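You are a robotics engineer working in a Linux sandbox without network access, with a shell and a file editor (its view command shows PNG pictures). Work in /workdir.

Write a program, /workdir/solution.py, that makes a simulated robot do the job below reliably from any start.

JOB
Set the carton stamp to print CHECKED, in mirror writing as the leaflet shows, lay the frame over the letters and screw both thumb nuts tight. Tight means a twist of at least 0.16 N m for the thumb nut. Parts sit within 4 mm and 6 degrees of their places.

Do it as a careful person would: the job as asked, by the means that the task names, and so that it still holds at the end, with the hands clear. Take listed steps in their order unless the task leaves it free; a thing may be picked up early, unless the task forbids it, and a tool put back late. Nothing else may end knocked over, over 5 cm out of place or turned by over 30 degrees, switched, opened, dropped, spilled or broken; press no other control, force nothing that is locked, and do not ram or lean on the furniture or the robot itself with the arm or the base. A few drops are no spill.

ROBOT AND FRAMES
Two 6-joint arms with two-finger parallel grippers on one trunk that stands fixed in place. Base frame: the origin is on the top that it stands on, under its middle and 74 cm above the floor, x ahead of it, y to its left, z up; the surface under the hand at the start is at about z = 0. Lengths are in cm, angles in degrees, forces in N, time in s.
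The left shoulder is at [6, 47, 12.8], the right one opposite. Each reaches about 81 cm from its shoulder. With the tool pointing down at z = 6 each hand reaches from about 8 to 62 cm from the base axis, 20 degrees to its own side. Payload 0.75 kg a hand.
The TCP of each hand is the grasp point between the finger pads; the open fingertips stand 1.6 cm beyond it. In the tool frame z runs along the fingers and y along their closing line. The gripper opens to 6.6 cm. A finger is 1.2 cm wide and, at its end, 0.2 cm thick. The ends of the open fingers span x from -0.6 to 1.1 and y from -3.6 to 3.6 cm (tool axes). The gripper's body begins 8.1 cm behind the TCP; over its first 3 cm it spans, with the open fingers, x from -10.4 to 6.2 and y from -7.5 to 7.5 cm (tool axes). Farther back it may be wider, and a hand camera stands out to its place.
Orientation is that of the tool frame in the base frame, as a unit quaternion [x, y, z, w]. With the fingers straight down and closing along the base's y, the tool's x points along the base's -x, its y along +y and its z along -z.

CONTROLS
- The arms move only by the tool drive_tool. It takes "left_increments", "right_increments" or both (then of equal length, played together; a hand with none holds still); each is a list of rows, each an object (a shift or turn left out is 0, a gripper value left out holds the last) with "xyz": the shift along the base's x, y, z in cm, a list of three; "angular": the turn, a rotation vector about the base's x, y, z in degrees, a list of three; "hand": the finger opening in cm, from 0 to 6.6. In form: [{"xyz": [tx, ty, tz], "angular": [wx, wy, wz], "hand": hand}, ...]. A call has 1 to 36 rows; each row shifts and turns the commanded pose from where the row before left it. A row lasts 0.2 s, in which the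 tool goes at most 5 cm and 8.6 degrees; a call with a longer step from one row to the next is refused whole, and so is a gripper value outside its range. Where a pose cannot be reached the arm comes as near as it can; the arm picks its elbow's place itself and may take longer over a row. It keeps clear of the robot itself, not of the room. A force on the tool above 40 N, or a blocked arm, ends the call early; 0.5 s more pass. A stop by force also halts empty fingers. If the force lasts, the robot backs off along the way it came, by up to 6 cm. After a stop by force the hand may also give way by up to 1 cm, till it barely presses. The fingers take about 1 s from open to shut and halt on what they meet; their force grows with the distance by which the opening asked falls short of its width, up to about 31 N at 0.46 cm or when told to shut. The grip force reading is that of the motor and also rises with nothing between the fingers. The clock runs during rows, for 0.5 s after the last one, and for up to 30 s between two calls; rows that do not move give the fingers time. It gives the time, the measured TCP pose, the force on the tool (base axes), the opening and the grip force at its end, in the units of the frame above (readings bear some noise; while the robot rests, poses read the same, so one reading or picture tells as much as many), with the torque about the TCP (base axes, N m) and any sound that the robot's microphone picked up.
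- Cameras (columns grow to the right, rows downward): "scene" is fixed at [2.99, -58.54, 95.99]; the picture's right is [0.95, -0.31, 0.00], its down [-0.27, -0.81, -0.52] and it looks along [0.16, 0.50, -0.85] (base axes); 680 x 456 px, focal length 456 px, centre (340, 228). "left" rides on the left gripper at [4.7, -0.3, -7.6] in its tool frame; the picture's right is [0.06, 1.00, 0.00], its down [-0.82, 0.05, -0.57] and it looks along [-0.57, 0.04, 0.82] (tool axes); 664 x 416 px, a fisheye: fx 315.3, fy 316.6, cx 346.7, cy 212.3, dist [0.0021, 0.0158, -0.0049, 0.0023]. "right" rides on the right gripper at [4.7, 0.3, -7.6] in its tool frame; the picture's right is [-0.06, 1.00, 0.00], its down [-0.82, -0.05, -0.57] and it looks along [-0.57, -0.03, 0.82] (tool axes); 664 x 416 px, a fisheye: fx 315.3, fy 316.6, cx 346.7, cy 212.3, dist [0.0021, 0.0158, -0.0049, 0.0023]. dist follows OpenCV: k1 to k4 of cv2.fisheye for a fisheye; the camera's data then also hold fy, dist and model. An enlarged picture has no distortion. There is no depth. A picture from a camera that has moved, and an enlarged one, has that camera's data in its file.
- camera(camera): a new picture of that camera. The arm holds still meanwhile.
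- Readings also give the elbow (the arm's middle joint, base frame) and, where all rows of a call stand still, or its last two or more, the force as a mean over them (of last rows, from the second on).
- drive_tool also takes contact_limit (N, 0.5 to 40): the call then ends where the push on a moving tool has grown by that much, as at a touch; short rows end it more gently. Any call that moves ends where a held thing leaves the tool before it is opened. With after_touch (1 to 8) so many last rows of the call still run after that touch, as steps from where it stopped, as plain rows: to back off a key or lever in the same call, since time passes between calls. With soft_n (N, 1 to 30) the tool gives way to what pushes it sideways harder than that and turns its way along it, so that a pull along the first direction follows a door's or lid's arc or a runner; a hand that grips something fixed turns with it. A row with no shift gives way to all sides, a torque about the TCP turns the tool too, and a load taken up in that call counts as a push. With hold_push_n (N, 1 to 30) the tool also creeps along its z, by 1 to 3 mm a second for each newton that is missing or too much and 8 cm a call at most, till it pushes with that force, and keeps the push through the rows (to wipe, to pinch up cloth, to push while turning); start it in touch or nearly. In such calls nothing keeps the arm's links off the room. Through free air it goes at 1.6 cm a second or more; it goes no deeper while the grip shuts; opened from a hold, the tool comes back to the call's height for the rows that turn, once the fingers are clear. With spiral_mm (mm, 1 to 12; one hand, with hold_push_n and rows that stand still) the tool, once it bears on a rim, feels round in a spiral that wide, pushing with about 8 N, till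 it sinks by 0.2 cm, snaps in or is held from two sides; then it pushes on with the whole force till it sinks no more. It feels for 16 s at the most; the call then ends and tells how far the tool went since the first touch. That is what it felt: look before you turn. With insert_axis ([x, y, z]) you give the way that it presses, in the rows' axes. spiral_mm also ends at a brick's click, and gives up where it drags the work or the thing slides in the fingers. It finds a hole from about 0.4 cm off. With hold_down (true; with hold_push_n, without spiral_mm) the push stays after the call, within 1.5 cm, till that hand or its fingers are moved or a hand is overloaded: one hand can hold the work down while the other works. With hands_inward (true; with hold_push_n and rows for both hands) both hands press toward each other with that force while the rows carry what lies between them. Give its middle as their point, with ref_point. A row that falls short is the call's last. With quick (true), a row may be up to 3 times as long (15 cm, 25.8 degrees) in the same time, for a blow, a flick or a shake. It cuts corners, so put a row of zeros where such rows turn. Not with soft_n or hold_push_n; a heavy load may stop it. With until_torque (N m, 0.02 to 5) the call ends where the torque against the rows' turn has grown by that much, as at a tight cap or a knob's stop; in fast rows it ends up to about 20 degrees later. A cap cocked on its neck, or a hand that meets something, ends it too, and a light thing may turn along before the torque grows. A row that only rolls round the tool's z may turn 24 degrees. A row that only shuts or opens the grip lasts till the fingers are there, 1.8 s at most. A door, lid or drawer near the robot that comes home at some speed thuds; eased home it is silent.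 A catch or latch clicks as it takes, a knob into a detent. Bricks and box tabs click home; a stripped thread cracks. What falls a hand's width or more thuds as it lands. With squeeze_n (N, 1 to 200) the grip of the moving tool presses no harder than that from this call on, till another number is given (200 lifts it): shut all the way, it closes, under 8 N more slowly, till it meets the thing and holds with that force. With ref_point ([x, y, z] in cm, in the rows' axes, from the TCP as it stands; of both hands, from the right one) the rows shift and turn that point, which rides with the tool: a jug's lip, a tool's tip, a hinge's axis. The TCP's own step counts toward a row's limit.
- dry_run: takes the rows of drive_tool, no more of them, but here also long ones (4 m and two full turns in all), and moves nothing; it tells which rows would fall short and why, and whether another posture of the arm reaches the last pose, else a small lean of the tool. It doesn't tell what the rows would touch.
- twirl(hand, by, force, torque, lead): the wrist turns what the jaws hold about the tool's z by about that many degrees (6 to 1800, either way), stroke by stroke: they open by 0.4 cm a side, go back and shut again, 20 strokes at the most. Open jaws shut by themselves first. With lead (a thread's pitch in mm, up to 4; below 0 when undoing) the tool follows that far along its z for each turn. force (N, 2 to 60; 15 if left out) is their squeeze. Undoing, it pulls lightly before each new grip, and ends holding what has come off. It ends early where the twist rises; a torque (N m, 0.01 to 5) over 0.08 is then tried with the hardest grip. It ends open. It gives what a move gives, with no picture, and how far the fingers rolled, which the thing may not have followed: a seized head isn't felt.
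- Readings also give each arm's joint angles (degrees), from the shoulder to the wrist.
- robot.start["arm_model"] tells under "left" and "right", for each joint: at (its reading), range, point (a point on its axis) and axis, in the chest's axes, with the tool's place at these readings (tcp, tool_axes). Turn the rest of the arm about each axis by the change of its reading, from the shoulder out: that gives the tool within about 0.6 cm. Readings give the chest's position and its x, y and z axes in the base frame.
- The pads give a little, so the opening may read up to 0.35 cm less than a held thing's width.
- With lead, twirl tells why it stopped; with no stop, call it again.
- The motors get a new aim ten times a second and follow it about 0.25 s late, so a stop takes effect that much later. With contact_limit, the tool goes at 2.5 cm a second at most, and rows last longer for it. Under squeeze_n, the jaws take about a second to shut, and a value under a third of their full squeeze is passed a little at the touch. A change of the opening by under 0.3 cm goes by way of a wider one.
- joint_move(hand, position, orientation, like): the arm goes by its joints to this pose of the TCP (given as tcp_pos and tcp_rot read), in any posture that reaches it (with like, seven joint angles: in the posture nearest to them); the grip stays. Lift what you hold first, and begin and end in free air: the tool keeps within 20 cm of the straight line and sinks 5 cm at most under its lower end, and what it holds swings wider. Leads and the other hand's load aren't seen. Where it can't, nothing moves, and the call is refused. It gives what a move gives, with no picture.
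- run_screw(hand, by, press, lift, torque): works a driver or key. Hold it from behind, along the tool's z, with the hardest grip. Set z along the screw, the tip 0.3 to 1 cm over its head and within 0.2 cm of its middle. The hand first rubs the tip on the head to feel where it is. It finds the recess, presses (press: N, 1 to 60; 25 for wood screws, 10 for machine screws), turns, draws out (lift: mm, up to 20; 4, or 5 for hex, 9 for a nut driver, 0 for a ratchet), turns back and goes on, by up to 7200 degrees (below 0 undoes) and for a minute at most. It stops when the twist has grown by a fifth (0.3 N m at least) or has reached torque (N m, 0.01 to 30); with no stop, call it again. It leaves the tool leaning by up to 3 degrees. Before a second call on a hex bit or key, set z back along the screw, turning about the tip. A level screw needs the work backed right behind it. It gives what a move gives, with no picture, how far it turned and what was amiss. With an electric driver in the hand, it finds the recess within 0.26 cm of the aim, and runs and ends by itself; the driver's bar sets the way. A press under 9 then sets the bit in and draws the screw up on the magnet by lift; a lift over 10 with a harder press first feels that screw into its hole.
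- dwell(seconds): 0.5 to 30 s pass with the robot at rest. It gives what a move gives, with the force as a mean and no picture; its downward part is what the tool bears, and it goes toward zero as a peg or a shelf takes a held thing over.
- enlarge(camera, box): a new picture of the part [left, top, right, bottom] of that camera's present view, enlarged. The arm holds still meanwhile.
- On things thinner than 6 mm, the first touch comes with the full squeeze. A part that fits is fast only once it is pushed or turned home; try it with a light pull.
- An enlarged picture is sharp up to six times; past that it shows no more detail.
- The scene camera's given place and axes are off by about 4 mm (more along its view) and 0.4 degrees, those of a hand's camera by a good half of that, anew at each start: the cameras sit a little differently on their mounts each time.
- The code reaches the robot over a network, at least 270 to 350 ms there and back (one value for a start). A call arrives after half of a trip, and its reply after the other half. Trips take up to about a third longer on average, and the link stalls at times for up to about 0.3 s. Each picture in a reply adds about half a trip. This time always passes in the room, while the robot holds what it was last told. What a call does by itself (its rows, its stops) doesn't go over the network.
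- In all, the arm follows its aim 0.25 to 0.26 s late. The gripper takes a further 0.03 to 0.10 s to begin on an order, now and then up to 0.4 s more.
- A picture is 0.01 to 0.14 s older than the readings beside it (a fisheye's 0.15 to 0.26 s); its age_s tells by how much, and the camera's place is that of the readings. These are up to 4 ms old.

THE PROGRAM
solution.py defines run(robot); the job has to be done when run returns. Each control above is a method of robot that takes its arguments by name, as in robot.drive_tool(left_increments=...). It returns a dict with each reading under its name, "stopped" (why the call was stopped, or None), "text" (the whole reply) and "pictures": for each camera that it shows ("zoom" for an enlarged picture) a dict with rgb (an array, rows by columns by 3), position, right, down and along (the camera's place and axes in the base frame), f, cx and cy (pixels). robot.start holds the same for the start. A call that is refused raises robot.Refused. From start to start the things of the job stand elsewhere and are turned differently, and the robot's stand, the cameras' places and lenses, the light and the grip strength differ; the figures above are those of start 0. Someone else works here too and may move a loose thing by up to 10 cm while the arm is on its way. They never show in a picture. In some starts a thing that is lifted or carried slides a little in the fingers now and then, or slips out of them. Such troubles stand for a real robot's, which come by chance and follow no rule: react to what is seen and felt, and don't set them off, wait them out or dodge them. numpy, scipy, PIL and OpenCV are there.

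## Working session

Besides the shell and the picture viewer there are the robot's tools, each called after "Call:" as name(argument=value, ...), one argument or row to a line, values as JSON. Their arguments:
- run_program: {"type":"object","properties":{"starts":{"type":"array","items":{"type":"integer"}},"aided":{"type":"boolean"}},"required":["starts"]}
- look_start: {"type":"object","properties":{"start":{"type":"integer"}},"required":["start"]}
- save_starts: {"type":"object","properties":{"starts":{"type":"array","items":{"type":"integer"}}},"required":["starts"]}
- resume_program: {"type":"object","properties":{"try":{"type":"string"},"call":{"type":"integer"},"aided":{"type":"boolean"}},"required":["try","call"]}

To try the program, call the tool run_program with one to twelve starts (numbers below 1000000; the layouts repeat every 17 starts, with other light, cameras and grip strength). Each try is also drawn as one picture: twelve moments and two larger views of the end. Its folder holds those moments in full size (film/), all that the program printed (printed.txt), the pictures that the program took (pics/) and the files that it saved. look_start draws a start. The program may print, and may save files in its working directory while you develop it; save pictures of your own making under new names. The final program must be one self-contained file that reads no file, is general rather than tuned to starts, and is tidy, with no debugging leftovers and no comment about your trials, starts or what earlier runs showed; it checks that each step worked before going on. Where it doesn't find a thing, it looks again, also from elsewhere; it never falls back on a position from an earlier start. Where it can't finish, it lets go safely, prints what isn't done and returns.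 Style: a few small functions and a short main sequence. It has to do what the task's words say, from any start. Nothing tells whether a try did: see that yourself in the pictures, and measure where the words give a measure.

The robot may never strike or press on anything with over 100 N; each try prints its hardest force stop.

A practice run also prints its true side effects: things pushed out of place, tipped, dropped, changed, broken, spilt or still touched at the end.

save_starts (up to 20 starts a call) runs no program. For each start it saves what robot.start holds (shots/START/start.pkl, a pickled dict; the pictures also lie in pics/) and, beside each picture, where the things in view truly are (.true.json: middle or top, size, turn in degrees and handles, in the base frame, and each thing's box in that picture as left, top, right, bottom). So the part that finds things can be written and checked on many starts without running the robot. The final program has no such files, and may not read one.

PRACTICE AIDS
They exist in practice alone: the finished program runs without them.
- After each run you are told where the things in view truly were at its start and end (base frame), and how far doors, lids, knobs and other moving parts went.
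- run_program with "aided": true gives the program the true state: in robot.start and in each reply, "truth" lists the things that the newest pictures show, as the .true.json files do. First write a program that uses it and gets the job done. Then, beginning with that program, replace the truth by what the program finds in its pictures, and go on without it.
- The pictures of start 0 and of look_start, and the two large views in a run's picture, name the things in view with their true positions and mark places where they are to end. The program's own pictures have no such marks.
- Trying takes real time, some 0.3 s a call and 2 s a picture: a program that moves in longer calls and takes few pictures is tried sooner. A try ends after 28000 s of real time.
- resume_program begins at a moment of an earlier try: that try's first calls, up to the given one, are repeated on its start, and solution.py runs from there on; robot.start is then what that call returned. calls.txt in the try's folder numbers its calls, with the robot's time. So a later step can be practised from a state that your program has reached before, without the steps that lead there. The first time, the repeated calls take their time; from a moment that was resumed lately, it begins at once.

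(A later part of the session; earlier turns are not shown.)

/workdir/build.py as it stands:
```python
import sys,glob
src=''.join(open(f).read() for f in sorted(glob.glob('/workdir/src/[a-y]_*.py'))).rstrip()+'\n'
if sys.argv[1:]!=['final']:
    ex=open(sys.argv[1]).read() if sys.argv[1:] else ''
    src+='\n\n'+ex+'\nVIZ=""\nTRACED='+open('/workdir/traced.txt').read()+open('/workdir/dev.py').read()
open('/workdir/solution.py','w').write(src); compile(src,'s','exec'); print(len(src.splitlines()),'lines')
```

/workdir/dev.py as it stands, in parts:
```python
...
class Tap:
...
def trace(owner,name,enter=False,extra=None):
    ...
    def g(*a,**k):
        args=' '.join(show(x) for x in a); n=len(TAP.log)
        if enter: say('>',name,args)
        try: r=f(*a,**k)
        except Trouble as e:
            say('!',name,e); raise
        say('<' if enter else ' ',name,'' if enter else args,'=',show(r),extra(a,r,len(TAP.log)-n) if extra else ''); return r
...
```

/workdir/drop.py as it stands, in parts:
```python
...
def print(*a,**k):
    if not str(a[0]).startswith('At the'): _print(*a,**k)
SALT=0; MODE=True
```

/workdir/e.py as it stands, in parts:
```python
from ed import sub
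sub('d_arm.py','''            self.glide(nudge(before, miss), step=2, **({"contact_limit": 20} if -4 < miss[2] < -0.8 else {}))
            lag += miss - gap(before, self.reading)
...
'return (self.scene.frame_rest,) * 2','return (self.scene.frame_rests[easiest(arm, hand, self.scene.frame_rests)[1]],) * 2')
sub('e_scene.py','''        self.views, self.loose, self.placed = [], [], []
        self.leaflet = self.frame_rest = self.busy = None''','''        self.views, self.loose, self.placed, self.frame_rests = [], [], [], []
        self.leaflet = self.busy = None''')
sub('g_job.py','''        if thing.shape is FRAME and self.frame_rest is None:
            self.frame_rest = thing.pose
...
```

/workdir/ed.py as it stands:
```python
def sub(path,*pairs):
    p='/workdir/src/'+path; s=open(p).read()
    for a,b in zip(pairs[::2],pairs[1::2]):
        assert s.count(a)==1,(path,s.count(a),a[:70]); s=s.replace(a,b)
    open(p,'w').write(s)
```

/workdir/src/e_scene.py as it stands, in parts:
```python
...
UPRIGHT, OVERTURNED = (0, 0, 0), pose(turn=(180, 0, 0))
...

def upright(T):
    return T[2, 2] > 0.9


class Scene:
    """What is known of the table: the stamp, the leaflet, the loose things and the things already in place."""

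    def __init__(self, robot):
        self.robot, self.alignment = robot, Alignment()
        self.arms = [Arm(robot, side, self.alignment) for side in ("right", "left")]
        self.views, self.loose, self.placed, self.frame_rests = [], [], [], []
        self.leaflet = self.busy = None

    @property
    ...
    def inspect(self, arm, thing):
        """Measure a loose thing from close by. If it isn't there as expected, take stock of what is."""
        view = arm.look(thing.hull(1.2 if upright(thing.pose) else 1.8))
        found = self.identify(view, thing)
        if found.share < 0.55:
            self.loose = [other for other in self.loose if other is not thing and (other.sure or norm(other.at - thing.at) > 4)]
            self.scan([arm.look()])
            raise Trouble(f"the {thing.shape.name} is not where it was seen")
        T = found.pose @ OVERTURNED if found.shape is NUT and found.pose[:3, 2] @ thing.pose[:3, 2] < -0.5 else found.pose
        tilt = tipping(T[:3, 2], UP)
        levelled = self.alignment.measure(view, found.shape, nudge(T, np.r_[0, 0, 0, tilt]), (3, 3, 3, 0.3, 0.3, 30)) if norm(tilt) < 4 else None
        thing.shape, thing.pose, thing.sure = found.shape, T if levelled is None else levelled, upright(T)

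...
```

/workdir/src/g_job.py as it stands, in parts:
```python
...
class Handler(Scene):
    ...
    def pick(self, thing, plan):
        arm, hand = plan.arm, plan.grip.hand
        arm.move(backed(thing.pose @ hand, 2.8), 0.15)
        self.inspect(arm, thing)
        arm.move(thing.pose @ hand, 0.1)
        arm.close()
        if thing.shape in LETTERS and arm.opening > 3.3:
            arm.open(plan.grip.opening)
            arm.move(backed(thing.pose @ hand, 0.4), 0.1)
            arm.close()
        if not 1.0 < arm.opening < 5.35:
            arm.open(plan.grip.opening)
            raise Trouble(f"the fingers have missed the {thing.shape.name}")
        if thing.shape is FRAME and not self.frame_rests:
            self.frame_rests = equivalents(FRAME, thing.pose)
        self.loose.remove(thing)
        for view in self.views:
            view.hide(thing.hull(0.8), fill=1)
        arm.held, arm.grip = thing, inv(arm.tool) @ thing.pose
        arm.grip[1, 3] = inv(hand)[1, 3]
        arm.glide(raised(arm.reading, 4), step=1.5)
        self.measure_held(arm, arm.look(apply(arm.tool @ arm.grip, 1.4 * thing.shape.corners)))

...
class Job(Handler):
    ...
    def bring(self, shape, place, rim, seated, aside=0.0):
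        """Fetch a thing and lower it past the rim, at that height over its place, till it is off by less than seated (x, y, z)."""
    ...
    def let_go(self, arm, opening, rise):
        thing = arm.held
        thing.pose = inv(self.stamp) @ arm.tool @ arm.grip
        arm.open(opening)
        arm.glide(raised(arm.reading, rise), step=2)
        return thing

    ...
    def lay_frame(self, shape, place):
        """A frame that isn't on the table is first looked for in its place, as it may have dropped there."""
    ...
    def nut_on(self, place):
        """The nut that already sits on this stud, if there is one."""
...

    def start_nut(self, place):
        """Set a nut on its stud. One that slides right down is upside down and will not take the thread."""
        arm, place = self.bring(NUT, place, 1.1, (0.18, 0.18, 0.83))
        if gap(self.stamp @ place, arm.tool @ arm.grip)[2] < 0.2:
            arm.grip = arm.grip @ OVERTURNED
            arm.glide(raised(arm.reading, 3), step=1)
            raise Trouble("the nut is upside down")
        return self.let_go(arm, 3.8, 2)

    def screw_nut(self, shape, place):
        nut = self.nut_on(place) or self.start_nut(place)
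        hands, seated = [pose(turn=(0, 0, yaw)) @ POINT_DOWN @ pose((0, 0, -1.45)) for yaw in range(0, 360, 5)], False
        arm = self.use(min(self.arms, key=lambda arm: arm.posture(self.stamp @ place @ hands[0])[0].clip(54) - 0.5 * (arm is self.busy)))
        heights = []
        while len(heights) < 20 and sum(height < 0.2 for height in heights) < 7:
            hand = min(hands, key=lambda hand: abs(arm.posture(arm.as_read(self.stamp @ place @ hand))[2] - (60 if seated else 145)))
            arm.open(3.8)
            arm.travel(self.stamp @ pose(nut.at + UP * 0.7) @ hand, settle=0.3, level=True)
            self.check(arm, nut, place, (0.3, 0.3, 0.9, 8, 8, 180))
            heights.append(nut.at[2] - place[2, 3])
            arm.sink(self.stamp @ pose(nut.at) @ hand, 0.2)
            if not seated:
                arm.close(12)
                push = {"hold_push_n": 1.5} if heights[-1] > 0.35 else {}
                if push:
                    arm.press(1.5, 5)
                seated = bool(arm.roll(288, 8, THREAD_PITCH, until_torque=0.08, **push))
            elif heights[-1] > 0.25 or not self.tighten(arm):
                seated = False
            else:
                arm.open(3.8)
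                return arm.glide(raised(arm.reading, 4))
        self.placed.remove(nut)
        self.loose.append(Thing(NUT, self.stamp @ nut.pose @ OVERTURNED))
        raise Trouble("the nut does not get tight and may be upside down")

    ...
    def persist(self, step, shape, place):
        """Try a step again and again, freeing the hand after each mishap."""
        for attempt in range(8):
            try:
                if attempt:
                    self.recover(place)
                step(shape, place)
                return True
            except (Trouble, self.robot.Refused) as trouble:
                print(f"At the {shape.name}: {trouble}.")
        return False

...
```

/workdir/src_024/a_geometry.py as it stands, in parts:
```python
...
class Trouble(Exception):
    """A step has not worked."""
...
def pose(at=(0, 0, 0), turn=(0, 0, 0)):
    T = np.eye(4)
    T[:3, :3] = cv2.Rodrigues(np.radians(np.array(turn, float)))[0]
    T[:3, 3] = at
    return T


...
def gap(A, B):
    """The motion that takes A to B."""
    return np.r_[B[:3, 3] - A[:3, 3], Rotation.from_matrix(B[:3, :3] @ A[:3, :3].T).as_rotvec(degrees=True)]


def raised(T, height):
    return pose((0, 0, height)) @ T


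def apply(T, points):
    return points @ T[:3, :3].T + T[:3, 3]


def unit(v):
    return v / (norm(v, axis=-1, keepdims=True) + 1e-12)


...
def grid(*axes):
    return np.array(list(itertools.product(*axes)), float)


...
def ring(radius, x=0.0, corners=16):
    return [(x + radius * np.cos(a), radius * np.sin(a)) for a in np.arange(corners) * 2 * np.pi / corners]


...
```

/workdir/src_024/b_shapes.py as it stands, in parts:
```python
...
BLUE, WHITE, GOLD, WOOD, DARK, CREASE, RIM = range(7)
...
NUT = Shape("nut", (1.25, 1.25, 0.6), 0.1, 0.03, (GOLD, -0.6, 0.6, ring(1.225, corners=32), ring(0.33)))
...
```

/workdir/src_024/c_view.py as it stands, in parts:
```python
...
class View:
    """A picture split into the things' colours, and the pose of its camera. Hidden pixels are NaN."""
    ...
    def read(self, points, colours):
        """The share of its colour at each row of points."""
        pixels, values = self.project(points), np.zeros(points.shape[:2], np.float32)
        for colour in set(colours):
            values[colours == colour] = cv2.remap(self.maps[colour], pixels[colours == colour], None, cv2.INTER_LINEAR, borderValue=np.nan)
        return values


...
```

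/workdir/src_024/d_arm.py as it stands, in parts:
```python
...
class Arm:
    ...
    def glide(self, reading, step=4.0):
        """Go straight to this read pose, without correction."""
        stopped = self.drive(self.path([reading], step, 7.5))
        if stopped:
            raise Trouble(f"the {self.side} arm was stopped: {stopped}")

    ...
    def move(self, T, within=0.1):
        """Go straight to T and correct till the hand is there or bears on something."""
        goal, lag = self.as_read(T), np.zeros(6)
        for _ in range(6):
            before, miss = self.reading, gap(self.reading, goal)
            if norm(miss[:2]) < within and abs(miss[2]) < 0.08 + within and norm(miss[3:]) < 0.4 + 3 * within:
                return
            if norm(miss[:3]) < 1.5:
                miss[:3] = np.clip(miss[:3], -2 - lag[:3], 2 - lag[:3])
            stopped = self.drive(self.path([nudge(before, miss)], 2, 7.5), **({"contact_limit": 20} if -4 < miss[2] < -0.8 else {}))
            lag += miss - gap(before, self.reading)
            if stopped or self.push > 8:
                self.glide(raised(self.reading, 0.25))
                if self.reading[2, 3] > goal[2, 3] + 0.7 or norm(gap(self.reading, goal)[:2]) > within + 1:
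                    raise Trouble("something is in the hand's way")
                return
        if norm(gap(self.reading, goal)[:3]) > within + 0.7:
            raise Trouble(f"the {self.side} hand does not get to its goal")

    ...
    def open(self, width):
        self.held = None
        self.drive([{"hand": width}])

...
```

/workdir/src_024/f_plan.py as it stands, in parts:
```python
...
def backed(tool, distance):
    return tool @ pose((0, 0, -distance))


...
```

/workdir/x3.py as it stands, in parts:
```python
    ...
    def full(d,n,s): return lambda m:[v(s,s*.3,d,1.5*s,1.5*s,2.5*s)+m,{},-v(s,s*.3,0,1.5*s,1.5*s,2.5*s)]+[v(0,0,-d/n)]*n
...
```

View /workdir/v/a.png

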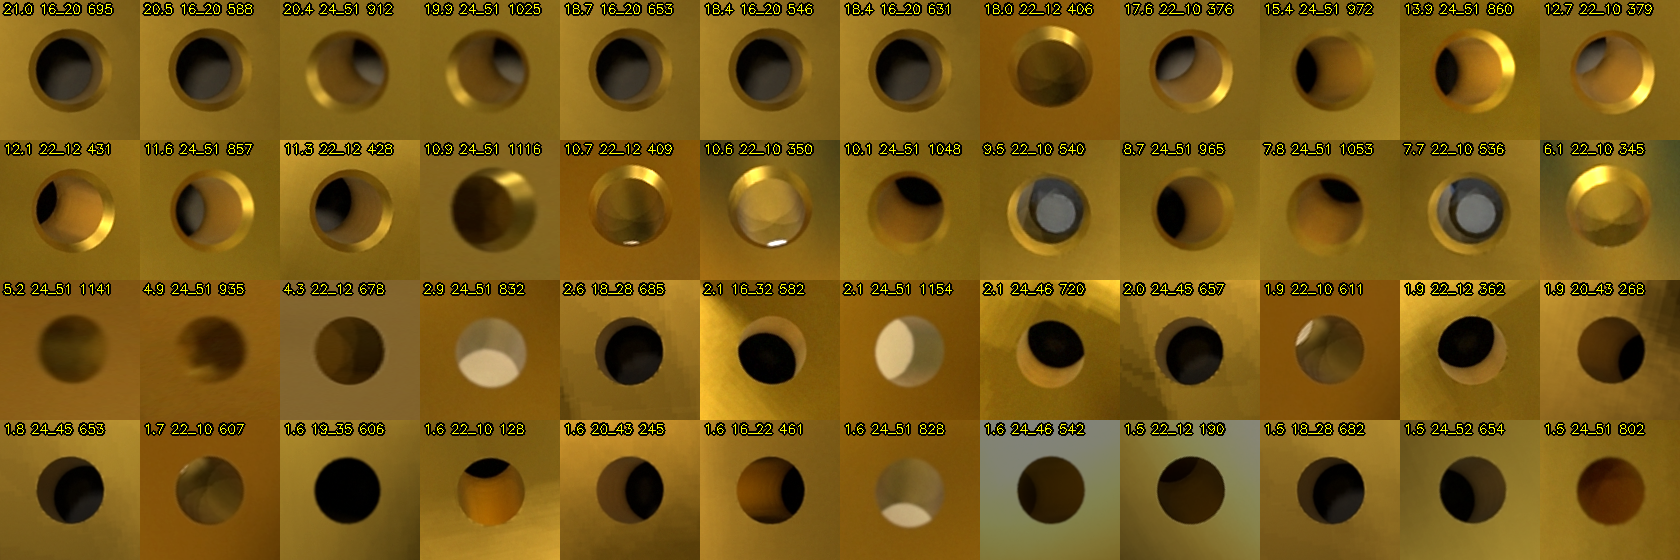

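```bash
cd /workdir && python3 - <<'EOF'
from ed import sub
sub('e_scene.py',
'''def upright(T):
    return T[2, 2] > 0.9
''','''def upright(T):
    return T[2, 2] > 0.9


def oriented(view, T):
    """A nut's pose with its axis the right way round; its hole is countersunk on the underside."""
    facing = T[:3, 2] @ unit(view.eye - T[:3, 3])
    middles = grid(*[np.arange(-4, 5) / 100] * 2, [np.copysign(0.6, facing)])[:, None]
    shades = np.array([view.read(apply(T, middles + [(*point, 0) for point in ring(radius, corners=48)]), np.full(len(middles), CREASE))
                       for radius in (0.39, 0.43, 0.47, 0.51)])
    rim, plain = np.median(np.nan_to_num(abs(shades[::2] - shades[1::2])), axis=2).max(1)
    return T @ OVERTURNED if abs(facing) > 0.3 and (rim > plain + 0.035) == (facing > 0) else T
''',
'''        T = found.pose @ OVERTURNED if found.shape is NUT and found.pose[:3, 2] @ thing.pose[:3, 2] < -0.5 else found.pose
''','''        T = oriented(view, found.pose) if found.shape is NUT else found.pose
''')
sub('d_arm.py',
'''                    raise Trouble("something is in the hand's way")
                return
''','''                    raise Trouble("something is in the hand's way")
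                goal[2, 3] = max(goal[2, 3], self.reading[2, 3])
''',
'''        """Go straight to T and correct till the hand is there or bears on something."""''',
'''        """Go straight to T and correct till the hand is there, or just over what it has touched there."""''')
sub('g_job.py',
'''        arm.move(backed(thing.pose @ hand, 2.8), 0.15)
        self.inspect(arm, thing)
''','''        planned = thing.pose @ hand
        arm.move(backed(planned, 2.8), 0.15)
        self.inspect(arm, thing)
        if (abs(gap(planned, thing.pose @ hand)) > (2.5, 2.5, 2.5, 30, 30, 30)).any():
            raise Trouble(f"the {thing.shape.name} lies otherwise than it seemed")
''',
'''    def start_nut(self, place):
        """Set a nut on its stud. One that slides right down is upside down and will not take the thread."""
        arm, place = self.bring(NUT, place, 1.1, (0.18, 0.18, 0.83))
        if gap(self.stamp @ place, arm.tool @ arm.grip)[2] < 0.2:
            arm.grip = arm.grip @ OVERTURNED
            arm.glide(raised(arm.reading, 3), step=1)
            raise Trouble("the nut is upside down")
        return self.let_go(arm, 3.8, 2)

''','',
'''        nut = self.nut_on(place) or self.start_nut(place)
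''','''        nut = self.nut_on(place) or self.let_go(self.bring(shape, place, 1.1, (0.6, 0.6, 0.83))[0], 3.8, 2)
''',
'''for attempt in range(8):''','''for attempt in range(16):''')
EOF
python3 build.py; cat > t40.py <<'EOF'
from rl import *
D=pickle.load(open('nutviews.pkl','rb'))
import inspect
src=inspect.getsource(oriented) if 0 else None
res=[]
for name,n,lens,cam,T,tone,sh in D:
    view=View(lens,cam,tone)
    facing = T[:3, 2] @ unit(view.eye - T[:3, 3])
    middles = grid(*[np.arange(-4, 5) / 100] * 2, [np.copysign(0.6, facing)])[:, None]
    shades = np.array([view.read(apply(T, middles + [(*point, 0) for point in ring(radius, corners=48)]), np.full(len(middles), CREASE)) for radius in (0.39, 0.43, 0.47, 0.51)])
    rim, plain = np.median(np.nan_to_num(abs(shades[::2] - shades[1::2])), axis=2).max(1)
    U=oriented(view,T)
    res.append((round(float(rim-plain),3),name,n,round(abs(facing),2),U[:3,2]@(view.eye-T[:3,3])>0))
res.sort(reverse=True); print(*res[42:54],sep='\n'); print(sorted(r[3] for r in res)[:10])
EOF
cat lib.py | head -8; python3 t40.py
grep -h -A3 "sink.* 0.25 " runs/01[89]*/trace.txt runs/024*/trace.txt > /dev/null; python3 - <<'EOF'
import glob,re,numpy as np
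z=[]
for f in glob.glob('/workdir/runs/01[89]*/trace.txt')+glob.glob('/workdir/runs/024*/trace.txt'):
    t=open(f).read()
    for part in re.findall(r'> lay_frame(.*?)[<!] lay_frame',t,re.S):
        o=[np.array(m.split(),float) for m in re.findall(r'observe .*\[(.*)\]',part)]
        z+=[round(float(a[2])-0.2,2) for a in o[3::4]]
print(sorted(z))
EOF
```

```text
1442 lines
import glob
SRC=''.join(open(f).read() for f in sorted(glob.glob('/workdir/src/[a-y]_*.py')))
exec(compile(SRC,'solution','exec'))
import pickle,time,json,sys
from viz import *
from mont import mont
def tool(r,h):
    T=pose(r[h+'_tcp_pos']); T[:3,:3]=Rotation.from_quat(r[h+'_tcp_rot']).as_matrix(); return T
(0.11, '024_start51', 972, np.float64(0.93), np.False_)
(0.109, '022_start12', 431, np.float64(0.93), np.False_)
(0.101, '022_start10', 345, np.float64(0.75), np.False_)
(0.081, '024_start51', 1048, np.float64(0.94), np.False_)
(0.081, '024_start51', 965, np.float64(0.95), np.False_)
(0.06, '024_start51', 1053, np.float64(0.94), np.False_)
(0.022, '024_start51', 1141, np.float64(0.43), np.True_)
(0.018, '024_start51', 935, np.float64(0.42), np.True_)
(0.015, '018_start28', 685, np.float64(1.0), np.True_)
(0.013, '022_start12', 362, np.float64(0.99), np.True_)
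(0.012, '024_start45', 657, np.float64(1.0), np.True_)
(0.012, '016_start32', 582, np.float64(0.99), np.True_)
[np.float64(0.41), np.float64(0.42), np.float64(0.43), np.float64(0.54), np.float64(0.61), np.float64(0.63), np.float64(0.63), np.float64(0.75), np.float64(0.79), np.float64(0.79)]
[0.0, 0.0, 0.03, 0.06, 0.12, 0.23, 0.24, 0.28, 0.3, 0.3, 0.31, 0.39, 0.39, 0.42, 0.42, 0.42, 0.48, 0.63, 0.71, 0.71, 1.08, 1.4, 1.43, 1.43, 1.46, 1.46, 1.47, 1.47, 1.47, 1.49, 1.5, 1.51, 1.54, 1.58, 1.63, 1.65, 1.7, 2.12]
```

```bash
cd /workdir && python3 - <<'EOF'
import glob,re,numpy as np
np.set_printoptions(precision=2,suppress=True,linewidth=200)
for f in sorted(glob.glob('/workdir/runs/01[89]*/trace.txt')+glob.glob('/workdir/runs/02[04]*/trace.txt')):
    t=open(f).read()
    for part in re.findall(r'> lay_frame(.*?)[<!] lay_frame',t,re.S):
        o=[np.array(m.split(),float) for m in re.findall(r'observe .*\[(.*)\]',part)]
        c=re.findall(r'check .*miss \[(.*)\]',part); g=re.findall(r'sink \w+ \(.* y([-\d.]+) t',part)
        for k in range(3,len(o),4):
            a,b=o[k-1],o[k]
            print(f[14:25],k//4,'hand',g[0],'pre %5.2f %5.2f %4.2f end %5.2f %5.2f %4.2f yaw %5.1f'%(*a[:3],*b[:3],(b[5]+90)%180-90), 'final '+' '.join(c[0].split()[:3]) if k==len(o)-1 and c else '')
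EOF
```

```text
018_start20 0 hand -90.4 pre -0.14  0.04 2.36 end  0.01  0.03 0.91 yaw  -0.4 final 0.02 -0.05 0.12
018_start24 0 hand -89.2 pre -0.01  0.04 2.23 end -0.12 -0.02 0.62 yaw   0.0 final -0.06 -0.02 -0.03
018_start27 0 hand 89.9 pre  0.00 -0.02 2.28 end -0.09  0.06 1.63 yaw  -0.1 
018_start27 1 hand 89.9 pre -0.09  0.06 2.45 end -0.17  0.03 1.60 yaw   0.0 
018_start27 2 hand 89.9 pre  0.05  0.04 2.38 end  0.01  0.04 0.50 yaw   0.0 final -0.08 0.02 -0.09
018_start28 0 hand -89.8 pre  0.05  0.08 2.32 end -0.11 -0.04 0.23 yaw   0.2 final -0.01 -0.03 -0.01
018_start32 0 hand 90.0 pre -0.15  0.10 2.38 end -0.06 -0.02 0.43 yaw  -0.1 final -0.1 -0.07 -0.04
019_start30 0 hand -90.0 pre -0.07 -0.02 2.33 end -0.10  0.02 1.74 yaw  -0.2 
019_start30 1 hand -90.0 pre -0.02 -0.07 2.54 end -0.21  0.02 1.69 yaw  -0.1 
019_start30 2 hand -90.0 pre -0.03 -0.03 2.51 end -0.20 -0.08 1.66 yaw  -0.1 
019_start30 3 hand -90.0 pre -0.08  0.01 2.34 end -0.07 -0.04 1.67 yaw  -0.2 
019_start30 4 hand -90.0 pre -0.09 -0.09 2.40 end -0.15 -0.08 1.67 yaw  -0.0 
019_start30 5 hand -90.0 pre -0.39 -0.04 2.24 end -0.36 -0.03 0.91 yaw   0.1 final -0.25 0.05 -0.04
019_start34 0 hand -90.1 pre  0.01  0.10 2.36 end -0.08 -0.08 1.28 yaw  -0.3 
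019_start34 1 hand -90.1 pre -0.24  0.02 2.47 end -0.17  0.02 0.44 yaw   0.2 final -0.12 -0.04 -0.21
019_start35 0 hand -89.8 pre -0.01  0.05 2.29 end -0.21 -0.00 0.59 yaw  -0.3 final -0.12 0.03 -0.04
019_start36 0 hand 90.0 pre -0.06 -0.05 2.48 end -0.04  0.04 0.51 yaw  -0.1 final -0.09 0.04 -0.04
019_start38 0 hand -90.2 pre  0.01 -0.01 2.26 end -0.12  0.00 0.20 yaw  -0.0 final -0. 0. -0.04
019_start40 0 hand 89.8 pre -0.05  0.05 2.42 end  0.00  0.05 0.50 yaw  -0.0 final -0.09 0.07 -0.08
019_start43 0 hand -90.2 pre  0.01  0.04 2.37 end -0.10  0.00 1.78 yaw   0.2 
019_start43 1 hand -90.2 pre -0.13  0.03 2.51 end -0.20  0.03 1.71 yaw   0.0 
019_start43 2 hand -90.2 pre  0.08 -0.14 2.22 end -0.15  0.05 1.85 yaw   0.4 
019_start43 3 hand -90.2 pre -0.12  0.07 2.50 end -0.20  0.05 1.67 yaw   0.4 
019_start43 4 hand -90.2 pre -0.08 -0.02 2.47 end  0.04  0.04 2.32 yaw   0.2 
019_start43 5 hand -90.2 pre -0.31  0.08 2.48 end -0.22  0.03 1.83 yaw   0.4 
019_start43 6 hand -90.2 pre -0.02 -0.01 2.45 end  0.07 -0.08 1.63 yaw   0.2 
019_start43 7 hand -90.2 pre -0.50  0.02 2.31 end -0.33 -0.02 0.62 yaw   0.2 final -0.23 0.05 -0.02
020_start36 0 hand 89.6 pre -0.04  0.10 2.27 end -0.13 -0.04 1.80 yaw  -0.0 
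020_start36 1 hand 89.6 pre -0.11 -0.06 2.36 end -0.17 -0.02 0.79 yaw   0.3 final -0.05 -0.03 0.07
020_start43 0 hand -89.8 pre -0.05 -0.04 2.12 end  0.07 -0.03 0.63 yaw   0.4 final -0.04 -0.02 -0.
024_start45 0 hand -89.9 pre  0.03  0.08 2.44 end -0.20 -0.02 0.26 yaw  -0.1 final -0.14 0.03 -0.06
024_start46 0 hand -90.4 pre -0.00 -0.04 2.05 end -0.13 -0.00 0.32 yaw   0.0 final -0.07 -0.05 -0.04
024_start49 0 hand 90.0 pre -0.16 -0.08 2.21 end  0.00  0.06 0.68 yaw  -0.1 final -0.07 -0.02 -0.05
024_start51 0 hand -90.0 pre -0.07 -0.11 2.47 end -0.05  0.02 0.20 yaw  -0.1 final -0. 0.06 -0.05
024_start52 0 hand -89.9 pre -0.01  0.07 2.44 end -0.14  0.01 0.59 yaw   0.1 final -0.05 0.03 -0.05
024_start53 0 hand 89.5 pre -0.04 -0.09 2.29 end -0.11  0.08 1.66 yaw  -0.0 
024_start53 1 hand 89.5 pre -0.31  0.12 2.42 end -0.20  0.03 1.70 yaw  -0.0 
024_start53 2 hand 89.5 pre -0.03 -0.02 2.22 end -0.08  0.04 0.48 yaw   0.2 final -0.14 -0.01 -0.13
024_start54 0 hand -89.4 pre -0.06  0.06 2.46 end -0.02 -0.00 0.83 yaw  -0.2 final -0. -0.06 0.09
024_start55 0 hand -90.0 pre  0.02  0.00 2.31 end -0.11 -0.11 1.90 yaw   0.3 
024_start55 1 hand -90.0 pre -0.25  0.04 2.02 end -0.22 -0.04 0.62 yaw   0.1 final -0.05 -0.05 -0.11
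```

```bash
cd /workdir && sed -i 's/^SALT=0; MODE=True/SALT=1; MODE=False/' drop.py && python3 build.py drop.py
```

```text
1481 lines
```

Call:
run_program(
  starts=[4,7,11,15],
  aided=true,
)

```text
start 4: the program ran to its end; ended at 1127 s after 570 calls; force stops 0; side effects: none; picture: runs/025_start4/film.png
truly, at the start (base frame, cm): letter d block middle [-0.4, 16.5, 1.3], turned 162.0 degrees; letter e block middle [10.6, 8.6, 1.3], turned 58.0 degrees; letter k block middle [19.2, 27.8, 1.7], turned 31.0 degrees; letter c block middle [30.1, 16.2, 1.3], turned -130.0 degrees; letter e block middle [35.7, 23.0, 1.3], turned 41.0 degrees; letter h block middle [28.8, 5.3, 1.3], turned 51.0 degrees; letter c block middle [36.0, 14.8, 1.3], turned -54.0 degrees; type frame middle [29.5, -26.1, 1.6], turned -64.0 degrees; thumb nut middle [17.0, -37.0, 0.6], turned 178.0 degrees; thumb nut middle [3.0, -20.6, 0.6], turned -154.0 degrees; carton stamp middle [20.0, 0.0, 5.8], turned -90.0 degrees; stamp leaflet middle [52.6, 0.5, 13.3], turned -90.0 degrees; letter a block middle [24.0, 25.6, 1.7], turned -99.0 degrees; type tray middle [21.7, 33.7, 0.5], turned -97.0 degrees; frame rest middle [29.5, -26.1, 0.7], turned -64.0 degrees
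truly, at the end (base frame, cm): letter d block middle [-0.4, 16.5, 1.3], turned 162.0 degrees; letter e block middle [10.6, 8.6, 1.3], turned 58.0 degrees; letter k block middle [19.2, 27.8, 1.7], turned 31.0 degrees; letter c block middle [30.1, 16.2, 1.3], turned -130.0 degrees; letter e block middle [35.7, 23.0, 1.3], turned 41.0 degrees; letter h block middle [28.8, 5.3, 1.3], turned 51.0 degrees; letter c block middle [36.0, 14.8, 1.3], turned -54.0 degrees; type frame middle [19.9, 0.0, 9.3], turned 90.0 degrees; thumb nut middle [20.0, 10.0, 10.1], turned 14.0 degrees; thumb nut middle [20.0, -9.9, 10.1], turned 29.0 degrees; type tray middle [21.7, 33.7, 0.5], turned -97.0 degrees; letter a block middle [24.0, 25.6, 1.7], turned -99.0 degrees; frame rest middle [29.4, -26.2, 0.7], turned -63.0 degrees
frame True; nut True; nut True; calls 570 pics 80 sim 1127 real 1303 cpu 152 troubles 5

start 7: the program ran to its end; ended at 856 s after 386 calls; force stops 0; side effects: type nut1 on the floor; picture: runs/025_start7/film.png
truly, at the start (base frame, cm): letter d block middle [8.6, -2.3, 1.3], turned -134.0 degrees; letter e block middle [34.4, -11.9, 1.3], turned 66.0 degrees; letter k block middle [29.1, 32.7, 1.3], turned -107.0 degrees; letter c block middle [7.8, 7.0, 1.3], turned -32.0 degrees; letter e block middle [14.5, 6.6, 1.3], turned -65.0 degrees; letter h block middle [33.4, -2.6, 1.3], turned 147.0 degrees; letter c block middle [42.5, 5.8, 1.3], turned 136.0 degrees; type frame middle [27.6, -42.9, 1.6], turned -88.0 degrees; thumb nut middle [15.0, -11.2, 0.6], turned -118.0 degrees; thumb nut middle [18.2, -41.1, 0.6], turned -63.0 degrees; carton stamp middle [25.0, -15.0, 5.8], turned -90.0 degrees; type tray middle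 [28.0, 14.5, 0.5], turned -90.0 degrees; letter a block middle [31.3, 6.7, 1.7], turned -92.0 degrees; stamp leaflet middle [56.3, -21.1, 13.3], turned -92.0 degrees; frame rest middle [27.6, -42.9, 0.7], turned -88.0 degrees
truly, at the end (base frame, cm): letter d block middle [8.6, -2.3, 1.3], turned -134.0 degrees; letter e block middle [34.4, -11.9, 1.3], turned 66.0 degrees; letter k block middle [29.1, 32.7, 1.3], turned -107.0 degrees; letter c block middle [7.8, 7.0, 1.3], turned -32.0 degrees; letter e block middle [14.5, 6.6, 1.3], turned -65.0 degrees; letter h block middle [33.4, -2.6, 1.3], turned 147.0 degrees; letter c block middle [42.5, 5.8, 1.3], turned 136.0 degrees; type frame middle [25.0, -14.9, 9.3], turned -90.0 degrees; thumb nut middle [25.0, -25.0, 10.1], turned -133.0 degrees; thumb nut middle [4.5, 70.7, -73.4], turned -176.0 degrees; frame rest middle [27.6, -42.9, 0.7], turned -88.0 degrees; carton stamp middle [25.0, -15.0, 5.8], turned -90.0 degrees; type tray middle [28.0, 14.5, 0.5], turned -90.0 degrees; stamp leaflet middle [56.3, -21.1, 13.3], turned -92.0 degrees; letter a block middle [31.3, 6.7, 1.7], turned -92.0 degrees
frame True; nut True; nut False; calls 372 pics 88 sim 856 real 984 cpu 149 troubles 12

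start 11: the program ran to its end; ended at 1815 s after 816 calls; force stops 0; side effects: none; picture: runs/025_start11/film.png
truly, at the start (base frame, cm): letter d block middle [45.4, 27.6, 1.3], turned -98.0 degrees; letter e block middle [37.6, 2.5, 1.3], turned -79.0 degrees; letter k block middle [41.8, 46.8, 1.3], turned 117.0 degrees; letter c block middle [45.1, 19.4, 1.3], turned -41.0 degrees; letter e block middle [31.8, 45.4, 1.3], turned 108.0 degrees; letter h block middle [41.6, 13.0, 1.3], turned 18.0 degrees; letter c block middle [14.9, 9.0, 1.3], turned 70.0 degrees; type frame middle [37.4, -31.8, 1.6], turned -60.0 degrees; thumb nut middle [17.4, -38.1, 0.6], turned 98.0 degrees; thumb nut middle [45.2, -16.2, 0.6], turned 176.0 degrees; type tray middle [33.0, 29.5, 0.5], turned -90.0 degrees; frame rest middle [37.4, -31.8, 0.7], turned -60.0 degrees; letter a block middle [36.3, 21.7, 1.7], turned -92.0 degrees
truly, at the end (base frame, cm): letter d block middle [45.4, 27.6, 1.3], turned -98.0 degrees; letter e block middle [37.6, 2.5, 1.3], turned -79.0 degrees; letter k block middle [41.8, 46.8, 1.3], turned 117.0 degrees; letter c block middle [45.1, 19.4, 1.3], turned -41.0 degrees; letter e block middle [31.8, 45.4, 1.3], turned 108.0 degrees; letter h block middle [41.6, 13.0, 1.3], turned 18.0 degrees; letter c block middle [14.9, 9.0, 1.3], turned 70.0 degrees; type frame middle [29.9, 0.0, 9.3], turned 90.0 degrees; thumb nut middle [30.0, 10.0, 10.1], turned -87.0 degrees; thumb nut middle [30.0, -9.9, 10.1], turned -162.0 degrees; type tray middle [33.0, 29.5, 0.5], turned -90.0 degrees; frame rest middle [37.4, -31.8, 0.7], turned -60.0 degrees; letter a block middle [36.3, 21.7, 1.7], turned -92.0 degrees
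frame True; nut True; nut True; calls 816 pics 124 sim 1815 real 2341 cpu 746 troubles 13

start 15: the program ran to its end; ended at 876 s after 429 calls; force stops 0; side effects: type frame is still touched; picture: runs/025_start15/film.png
truly, at the start (base frame, cm): letter d block middle [43.4, 17.0, 1.3], turned -136.0 degrees; letter e block middle [23.3, 20.4, 1.7], turned 4.0 degrees; letter k block middle [34.0, -0.6, 1.3], turned 7.0 degrees; letter c block middle [24.4, 13.2, 1.7], turned 53.0 degrees; letter e block middle [19.5, 33.3, 1.3], turned 85.0 degrees; letter h block middle [9.7, -12.9, 1.3], turned -117.0 degrees; letter c block middle [16.2, 4.5, 1.3], turned -42.0 degrees; type frame middle [31.7, -46.2, 1.6], turned -72.0 degrees; thumb nut middle [11.7, -21.0, 0.6], turned -39.0 degrees; thumb nut middle [35.8, -17.2, 0.6], turned -150.0 degrees; carton stamp middle [25.0, -15.0, 5.8], turned -90.0 degrees; letter a block middle [31.3, 6.7, 1.7], turned -92.0 degrees; type tray middle [28.0, 14.5, 0.5], turned -90.0 degrees; stamp leaflet middle [57.1, -11.2, 13.3], turned -83.0 degrees
truly, at the end (base frame, cm): letter d block middle [43.4, 17.0, 1.3], turned -136.0 degrees; letter e block middle [23.3, 20.4, 1.7], turned 4.0 degrees; letter k block middle [34.0, -0.6, 1.3], turned 7.0 degrees; letter c block middle [24.4, 13.2, 1.7], turned 53.0 degrees; letter e block middle [19.5, 33.3, 1.3], turned 85.0 degrees; letter h block middle [9.7, -12.9, 1.3], turned -117.0 degrees; letter c block middle [16.2, 4.5, 1.3], turned -42.0 degrees; type frame middle [23.6, -42.0, 25.5], turned 179.0 degrees; thumb nut middle [11.7, -21.0, 0.6], turned -39.0 degrees; thumb nut middle [35.8, -17.2, 0.6], turned -150.0 degrees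; frame rest middle [31.7, -46.2, 0.7], turned -72.0 degrees; carton stamp middle [25.0, -15.0, 5.8], turned -90.0 degrees; type tray middle [28.0, 14.5, 0.5], turned -90.0 degrees; letter a block middle [31.3, 6.7, 1.7], turned -92.0 degrees
frame False; calls 420 pics 122 sim 876 real 1099 cpu 255 troubles 7
```

```bash
cd /workdir; for s in 4 7 11 15; do echo == $s; grep "INJECT\|DROPPED\|^ *[0-9]* *[0-9.]* ! \(lay\|screw\|recover\)\|< approach\|< set_down\|STOPPED\|< screw\|< lay" runs/025_start$s/trace.txt | cut -c1-170 | uniq -f2 | head -60; done
```

```text
== 4
  34   76.4 < approach  = Pick(0.00 right hand(0.28 0.00 1.20 y180.0 t180.0) True) 
  46   95.3 INJECT frame (21.63 -2.47 18.71 y-86.4 t178.3)
  46   95.3 ! lay_frame injected slip
  53  107.5 DROPPED frame[29.8, -14.7, 1.1] y-78.0 t20 | FOUND frame(29.79 -13.89 0.82 y101.7 t22.0)
  59  128.4 < approach  = Pick(8.01 right hand(-8.90 1.00 1.48 y-90.0 t155.0) False) 
  69  148.1 INJECT frame (27.54 -18.56 19.03 y-108.8 t161.6)
  69  148.1 ! lay_frame injected slip
  76  159.3 DROPPED frame[22.6, -22.4, 1.2] y-175.0 t14 | FOUND frame(22.84 -21.54 0.95 y4.7 t0.9)
  82  172.8 < approach  = Pick(0.30 right hand(0.28 0.00 1.50 y180.0 t180.0) True) 
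  84  176.4 ! lay_frame the frame lies otherwise than it seemed
  92  196.1 DROPPED frame[22.6, -22.4, 1.2] y-175.0 t14 | FOUND
  98  211.6 < approach  = Pick(8.04 right hand(-8.90 -0.49 1.72 y-90.0 t155.0) False) 
 115  242.1 < set_down  = None 
 122  251.5 < approach  = Pick(0.00 right hand(0.28 0.00 1.20 y180.0 t180.0) True) 
 162  303.8 < lay_frame  = None 
 168  322.1 < approach  = Pick(0.00 right hand(0.10 0.00 1.30 y180.0 t180.0) True) 
 178  340.1 INJECT nut (3.68 -19.23 18.86 y0.4 t179.0)
 178  340.1 ! screw_nut injected slip
 185  352.9 DROPPED nut[17.0, -37.0, 0.6] y178.0 t0 nut[3.8, -21.9, 0.6] y-152.0 t0 | FOUND nut(3.45 -20.95 0.30 y-80.8 t1.7)
 191  377.2 < approach  = Pick(0.00 right hand(0.08 0.06 1.30 y-140.0 t180.0) True) 
 201  396.4 INJECT nut (14.57 -13.33 18.72 y130.7 t179.9)
 201  396.4 ! screw_nut injected slip
 208  407.9 DROPPED nut[17.0, -37.0, 0.6] y178.0 t0 nut[6.1, -20.4, 0.6] y-150.0 t0 | FOUND nut(6.10 -19.46 0.90 y100.0 t2.1)
 214  427.2 < approach  = Pick(0.00 right hand(0.10 0.00 1.30 y180.0 t180.0) True) 
 373  751.5 STOPPED drive_tool stopped in row 27 (right hand): the torque grew by the amount asked; the commanded pose is now the measured one
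 385  768.8 < screw_nut  = None 
 393  784.8 < approach  = Pick(2.28 right hand(-0.08 -0.43 1.23 y80.0 t165.0) True) 
 551 1100.3 STOPPED drive_tool stopped in row 24 (left hand): the torque grew by the amount asked; the commanded pose is now the measured one
 567 1121.8 < screw_nut  = None 
== 7
  34   74.8 < approach  = Pick(0.00 right hand(0.28 0.00 1.20 y180.0 t180.0) True) 
  50  100.0 INJECT frame (24.33 -14.07 14.29 y-89.3 t178.6)
  50  100.0 ! lay_frame injected slip
  57  111.6 DROPPED frame[25.1, -14.9, 9.3] y-90.0 t0 | FOUND frame(24.46 -14.33 9.27 y90.4 t1.0)
  60  135.3 < lay_frame  = None 
  66  153.9 < approach  = Pick(1.66 right hand(0.08 -0.43 1.23 y100.0 t165.0) True) 
  80  180.2 INJECT nut (23.98 -24.34 14.74 y10.5 t164.0)
  80  180.2 ! screw_nut injected slip
  87  195.1 DROPPED nut[25.0, -24.9, 10.7] y-121.0 t0 nut[18.2, -41.1, 0.6] y-63.0 t0 | FOUND nut(24.59 -24.28 10.31 y-160.8 t2.2)
 103  234.2 ! screw_nut the nut does not sit in its place
 110  249.6 DROPPED nut[25.0, -25.0, 10.6] y-47.0 t0 nut[18.2, -41.1, 0.6] y-63.0 t0 | FOUND
 114  260.5 ! screw_nut the nut does not sit in its place
 122  277.3 DROPPED nut[25.0, -25.0, 10.6] y-47.0 t0 nut[18.2, -41.1, 0.6] y-63.0 t0 | FOUND
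 136  315.6 ! screw_nut the nut does not sit in its place
 143  330.7 DROPPED nut[25.0, -24.9, 10.5] y25.0 t0 nut[18.2, -41.1, 0.6] y-63.0 t0 | FOUND
 158  371.4 ! screw_nut the nut does not sit in its place
 165  386.9 DROPPED nut[25.0, -25.0, 10.5] y102.0 t0 nut[18.2, -41.1, 0.6] y-63.0 t0 | FOUND
 169  397.9 ! screw_nut the nut does not sit in its place
 177  414.6 DROPPED nut[25.0, -25.0, 10.5] y102.0 t0 nut[18.2, -41.1, 0.6] y-63.0 t0 | FOUND
 181  425.6 ! screw_nut the nut does not sit in its place
 189  442.1 DROPPED nut[25.0, -25.0, 10.5] y102.0 t0 nut[18.2, -41.1, 0.6] y-63.0 t0 | FOUND
 204  480.6 ! screw_nut the nut does not sit in its place
 211  495.5 DROPPED nut[25.0, -25.0, 10.4] y174.0 t0 nut[18.2, -41.1, 0.6] y-63.0 t0 | FOUND
 237  569.8 ! screw_nut the nut does not sit in its place
 245  586.6 DROPPED nut[25.0, -25.0, 10.2] y-44.0 t0 nut[18.2, -41.1, 0.6] y-63.0 t0 | FOUND
 266  641.6 STOPPED drive_tool stopped in row 23 (right hand): the torque grew by the amount asked; the commanded pose is now the measured one
 286  668.0 < screw_nut  = None 
 297  692.6 < approach  = Pick(2.40 right hand(0.22 -0.38 1.23 y120.0 t165.0) True) 
 308  715.2 INJECT nut (21.99 -18.73 18.43 y-42.6 t177.1)
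 308  715.2 ! screw_nut injected slip
 315  728.2 DROPPED nut[25.0, -25.0, 10.1] y-133.0 t0 nut[4.5, 70.7, -73.4] y-176.0 t0 | FOUND
 370  834.8 ! screw_nut no nut is to be seen within reach
== 11
  34   76.2 < approach  = Pick(0.71 right hand(0.28 0.00 1.50 y180.0 t180.0) True) 
  49   99.2 INJECT frame (30.20 0.36 15.14 y-90.6 t179.3)
  49   99.2 ! lay_frame injected slip
  56  110.7 DROPPED frame[30.1, 0.0, 10.1] y-91.0 t4 | FOUND frame(30.14 0.09 10.11 y89.8 t6.2)
  67  161.0 < approach  = Pick(0.74 right hand(-0.28 0.00 1.20 y-0.0 t180.0) True) 
  87  187.1 INJECT frame (30.08 0.22 14.20 y-89.9 t179.0)
  87  187.1 ! lay_frame injected slip
  94  198.3 DROPPED frame[30.1, 0.0, 10.1] y-91.0 t4 | FOUND frame(30.25 -0.12 9.64 y89.7 t5.7) K(27.69 -3.72 10.25 y-0.2 t178.6)
 105  242.6 ! lay_frame the K is not where it was seen
 112  284.1 DROPPED frame[30.1, 0.0, 10.1] y-91.0 t4 | FOUND frame(30.51 0.15 9.41 y89.3 t5.6)
 121  328.5 < approach  = Pick(0.97 right hand(-0.28 0.00 1.50 y-0.0 t180.0) True) 
 206  424.0 ! lay_frame the stamp is not seen where it should be
 214  440.2 < set_down  = None 
 221  451.5 < approach  = Pick(0.37 right hand(0.28 0.00 1.20 y180.0 t180.0) True) 
 263  502.4 < lay_frame  = None 
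 269  520.0 < approach  = Pick(0.43 right hand(0.02 -0.10 1.30 y100.0 t180.0) True) 
 291  552.2 INJECT nut (29.26 -10.19 14.08 y10.2 t178.8)
 291  552.2 ! screw_nut injected slip
 298  566.2 DROPPED nut[17.4, -38.1, 0.6] y98.0 t0 nut[30.0, -10.0, 10.7] y-150.0 t0 | FOUND nut(30.12 -9.92 10.64 y-39.3 t1.4) K(31.04 -11.02 10.71 y90.7 t156.4)
 418  857.5 STOPPED drive_tool stopped in row 22 (right hand): the torque grew by the amount asked; the commanded pose is now the measured one
 441  886.0 < screw_nut  = None 
 448  894.2 < approach  = Pick(14.76 right hand(-0.32 0.99 -0.74 y-90.0 t42.3) False) 
 458  922.2 ! screw_nut the fingers have missed the K
 466  933.9 DROPPED nut[17.4, -38.1, 0.6] y98.0 t0 nut[30.0, -10.0, 10.1] y-162.0 t0 | FOUND
 471  945.1 ! screw_nut the K is out of reach
 478  963.3 DROPPED nut[17.4, -38.1, 0.6] y98.0 t0 nut[30.0, -10.0, 10.1] y-162.0 t0 | FOUND
 485 1001.9 < approach  = Pick(6.37 right hand(-0.49 0.41 1.14 y-40.0 t155.0) False) 
 503 1037.1 INJECT nut (16.51 -21.08 18.41 y-58.8 t172.5)
 503 1037.1 ! screw_nut injected slip
 510 1049.6 DROPPED nut[14.8, -22.0, 0.6] y169.0 t0 nut[30.0, -10.0, 10.1] y-162.0 t0 | FOUND nut(14.96 -21.65 -0.11 y-160.6 t2.3) K(29.78 -12.07 10.92 y99.5 t130.6)
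 525 1116.3 < approach  = Pick(12.27 right hand(-0.00 -1.02 -0.78 y90.0 t40.0) False) 
 532 1135.6 ! screw_nut the K lies otherwise than it seemed
 539 1154.6 DROPPED nut[14.8, -22.0, 0.6] y169.0 t0 nut[30.0, -10.0, 10.1] y-162.0 t0 | FOUND
 544 1163.3 < approach  = Pick(11.33 right hand(-0.00 -1.02 -0.78 y90.0 t40.0) False) 
 552 1196.3 ! screw_nut the fingers have missed the K
 560 1209.3 DROPPED nut[14.8, -22.0, 0.6] y169.0 t0 nut[30.0, -10.0, 10.1] y-162.0 t0 | FOUND
 566 1222.9 ! screw_nut the K is not where it was seen
 573 1248.6 DROPPED nut[14.8, -22.0, 0.6] y169.0 t0 nut[30.0, -10.0, 10.1] y-162.0 t0 | FOUND
 580 1292.3 < approach  = Pick(6.00 right hand(0.10 0.00 1.30 y180.0 t180.0) False) 
 589 1314.7 ! screw_nut the nut has slipped out of the fingers
 596 1328.9 DROPPED nut[14.8, -22.5, 0.6] y157.0 t0 nut[30.0, -10.0, 10.1] y-162.0 t0 | FOUND nut(14.98 -22.15 -0.14 y-79.3 t2.3)
 602 1368.9 < approach  = Pick(6.00 right hand(0.09 0.03 1.30 y-160.0 t180.0) False) 
 612 1387.6 INJECT nut (15.06 -22.89 5.25 y123.8 t178.8)
 612 1387.6 ! screw_nut injected slip
 620 1400.8 DROPPED nut[14.5, -23.1, 0.6] y157.0 t0 nut[30.0, -10.0, 10.1] y-162.0 t0 | FOUND nut(14.81 -22.70 -0.24 y141.3 t2.5)
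 626 1436.8 < approach  = Pick(6.00 right hand(0.10 0.00 1.30 y180.0 t180.0) False) 
 646 1475.6 < set_down  = None 
 654 1497.5 < approach  = Pick(0.00 left hand(0.02 0.10 1.30 y-100.0 t180.0) True) 
 797 1788.3 STOPPED drive_tool stopped in row 24 (left hand): the torque grew by the amount asked; the commanded pose is now the measured one
 813 1809.2 < screw_nut  = None 
== 15
  34   66.1 < approach  = Pick(0.30 right hand(0.28 0.00 1.50 y180.0 t180.0) True) 
 109  150.4 ! lay_frame the stamp is not seen where it should be
 117  170.3 < set_down  = None 
 122  173.7 < approach  = Pick(0.00 right hand(0.28 0.00 1.20 y180.0 t180.0) True) 
 158  221.2 ! lay_frame the frame does not sit in its place
 165  233.6 DROPPED | FOUND
 201  335.9 < approach  = Pick(2.31 right hand(0.28 0.00 1.50 y180.0 t180.0) True) 
 208  346.5 ! lay_frame the fingers have missed the frame
 216  357.7 DROPPED | FOUND
 251  459.5 < approach  = Pick(3.25 right hand(0.28 0.00 1.50 y180.0 t180.0) True) 
 258  470.0 ! lay_frame the fingers have missed the frame
 266  481.6 DROPPED | FOUND
 302  584.4 < approach  = Pick(2.01 right hand(0.28 0.00 1.50 y180.0 t180.0) True) 
 309  595.0 ! lay_frame the fingers have missed the frame
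 317  606.4 DROPPED | FOUND
 353  708.5 < approach  = Pick(3.37 right hand(0.28 0.00 1.50 y180.0 t180.0) True) 
 365  730.8 INJECT frame (24.90 -15.81 15.64 y89.8 t179.9)
 365  730.8 ! lay_frame injected slip
 372  743.1 DROPPED frame[24.9, -15.1, 9.3] y-90.0 t0 | FOUND frame(24.68 -15.16 9.41 y89.9 t2.8)
 408  854.1 < approach  = Pick(1.34 right hand(0.28 0.00 1.50 y180.0 t180.0) True) 
 417  867.2 ! lay_frame the fingers have missed the frame
```

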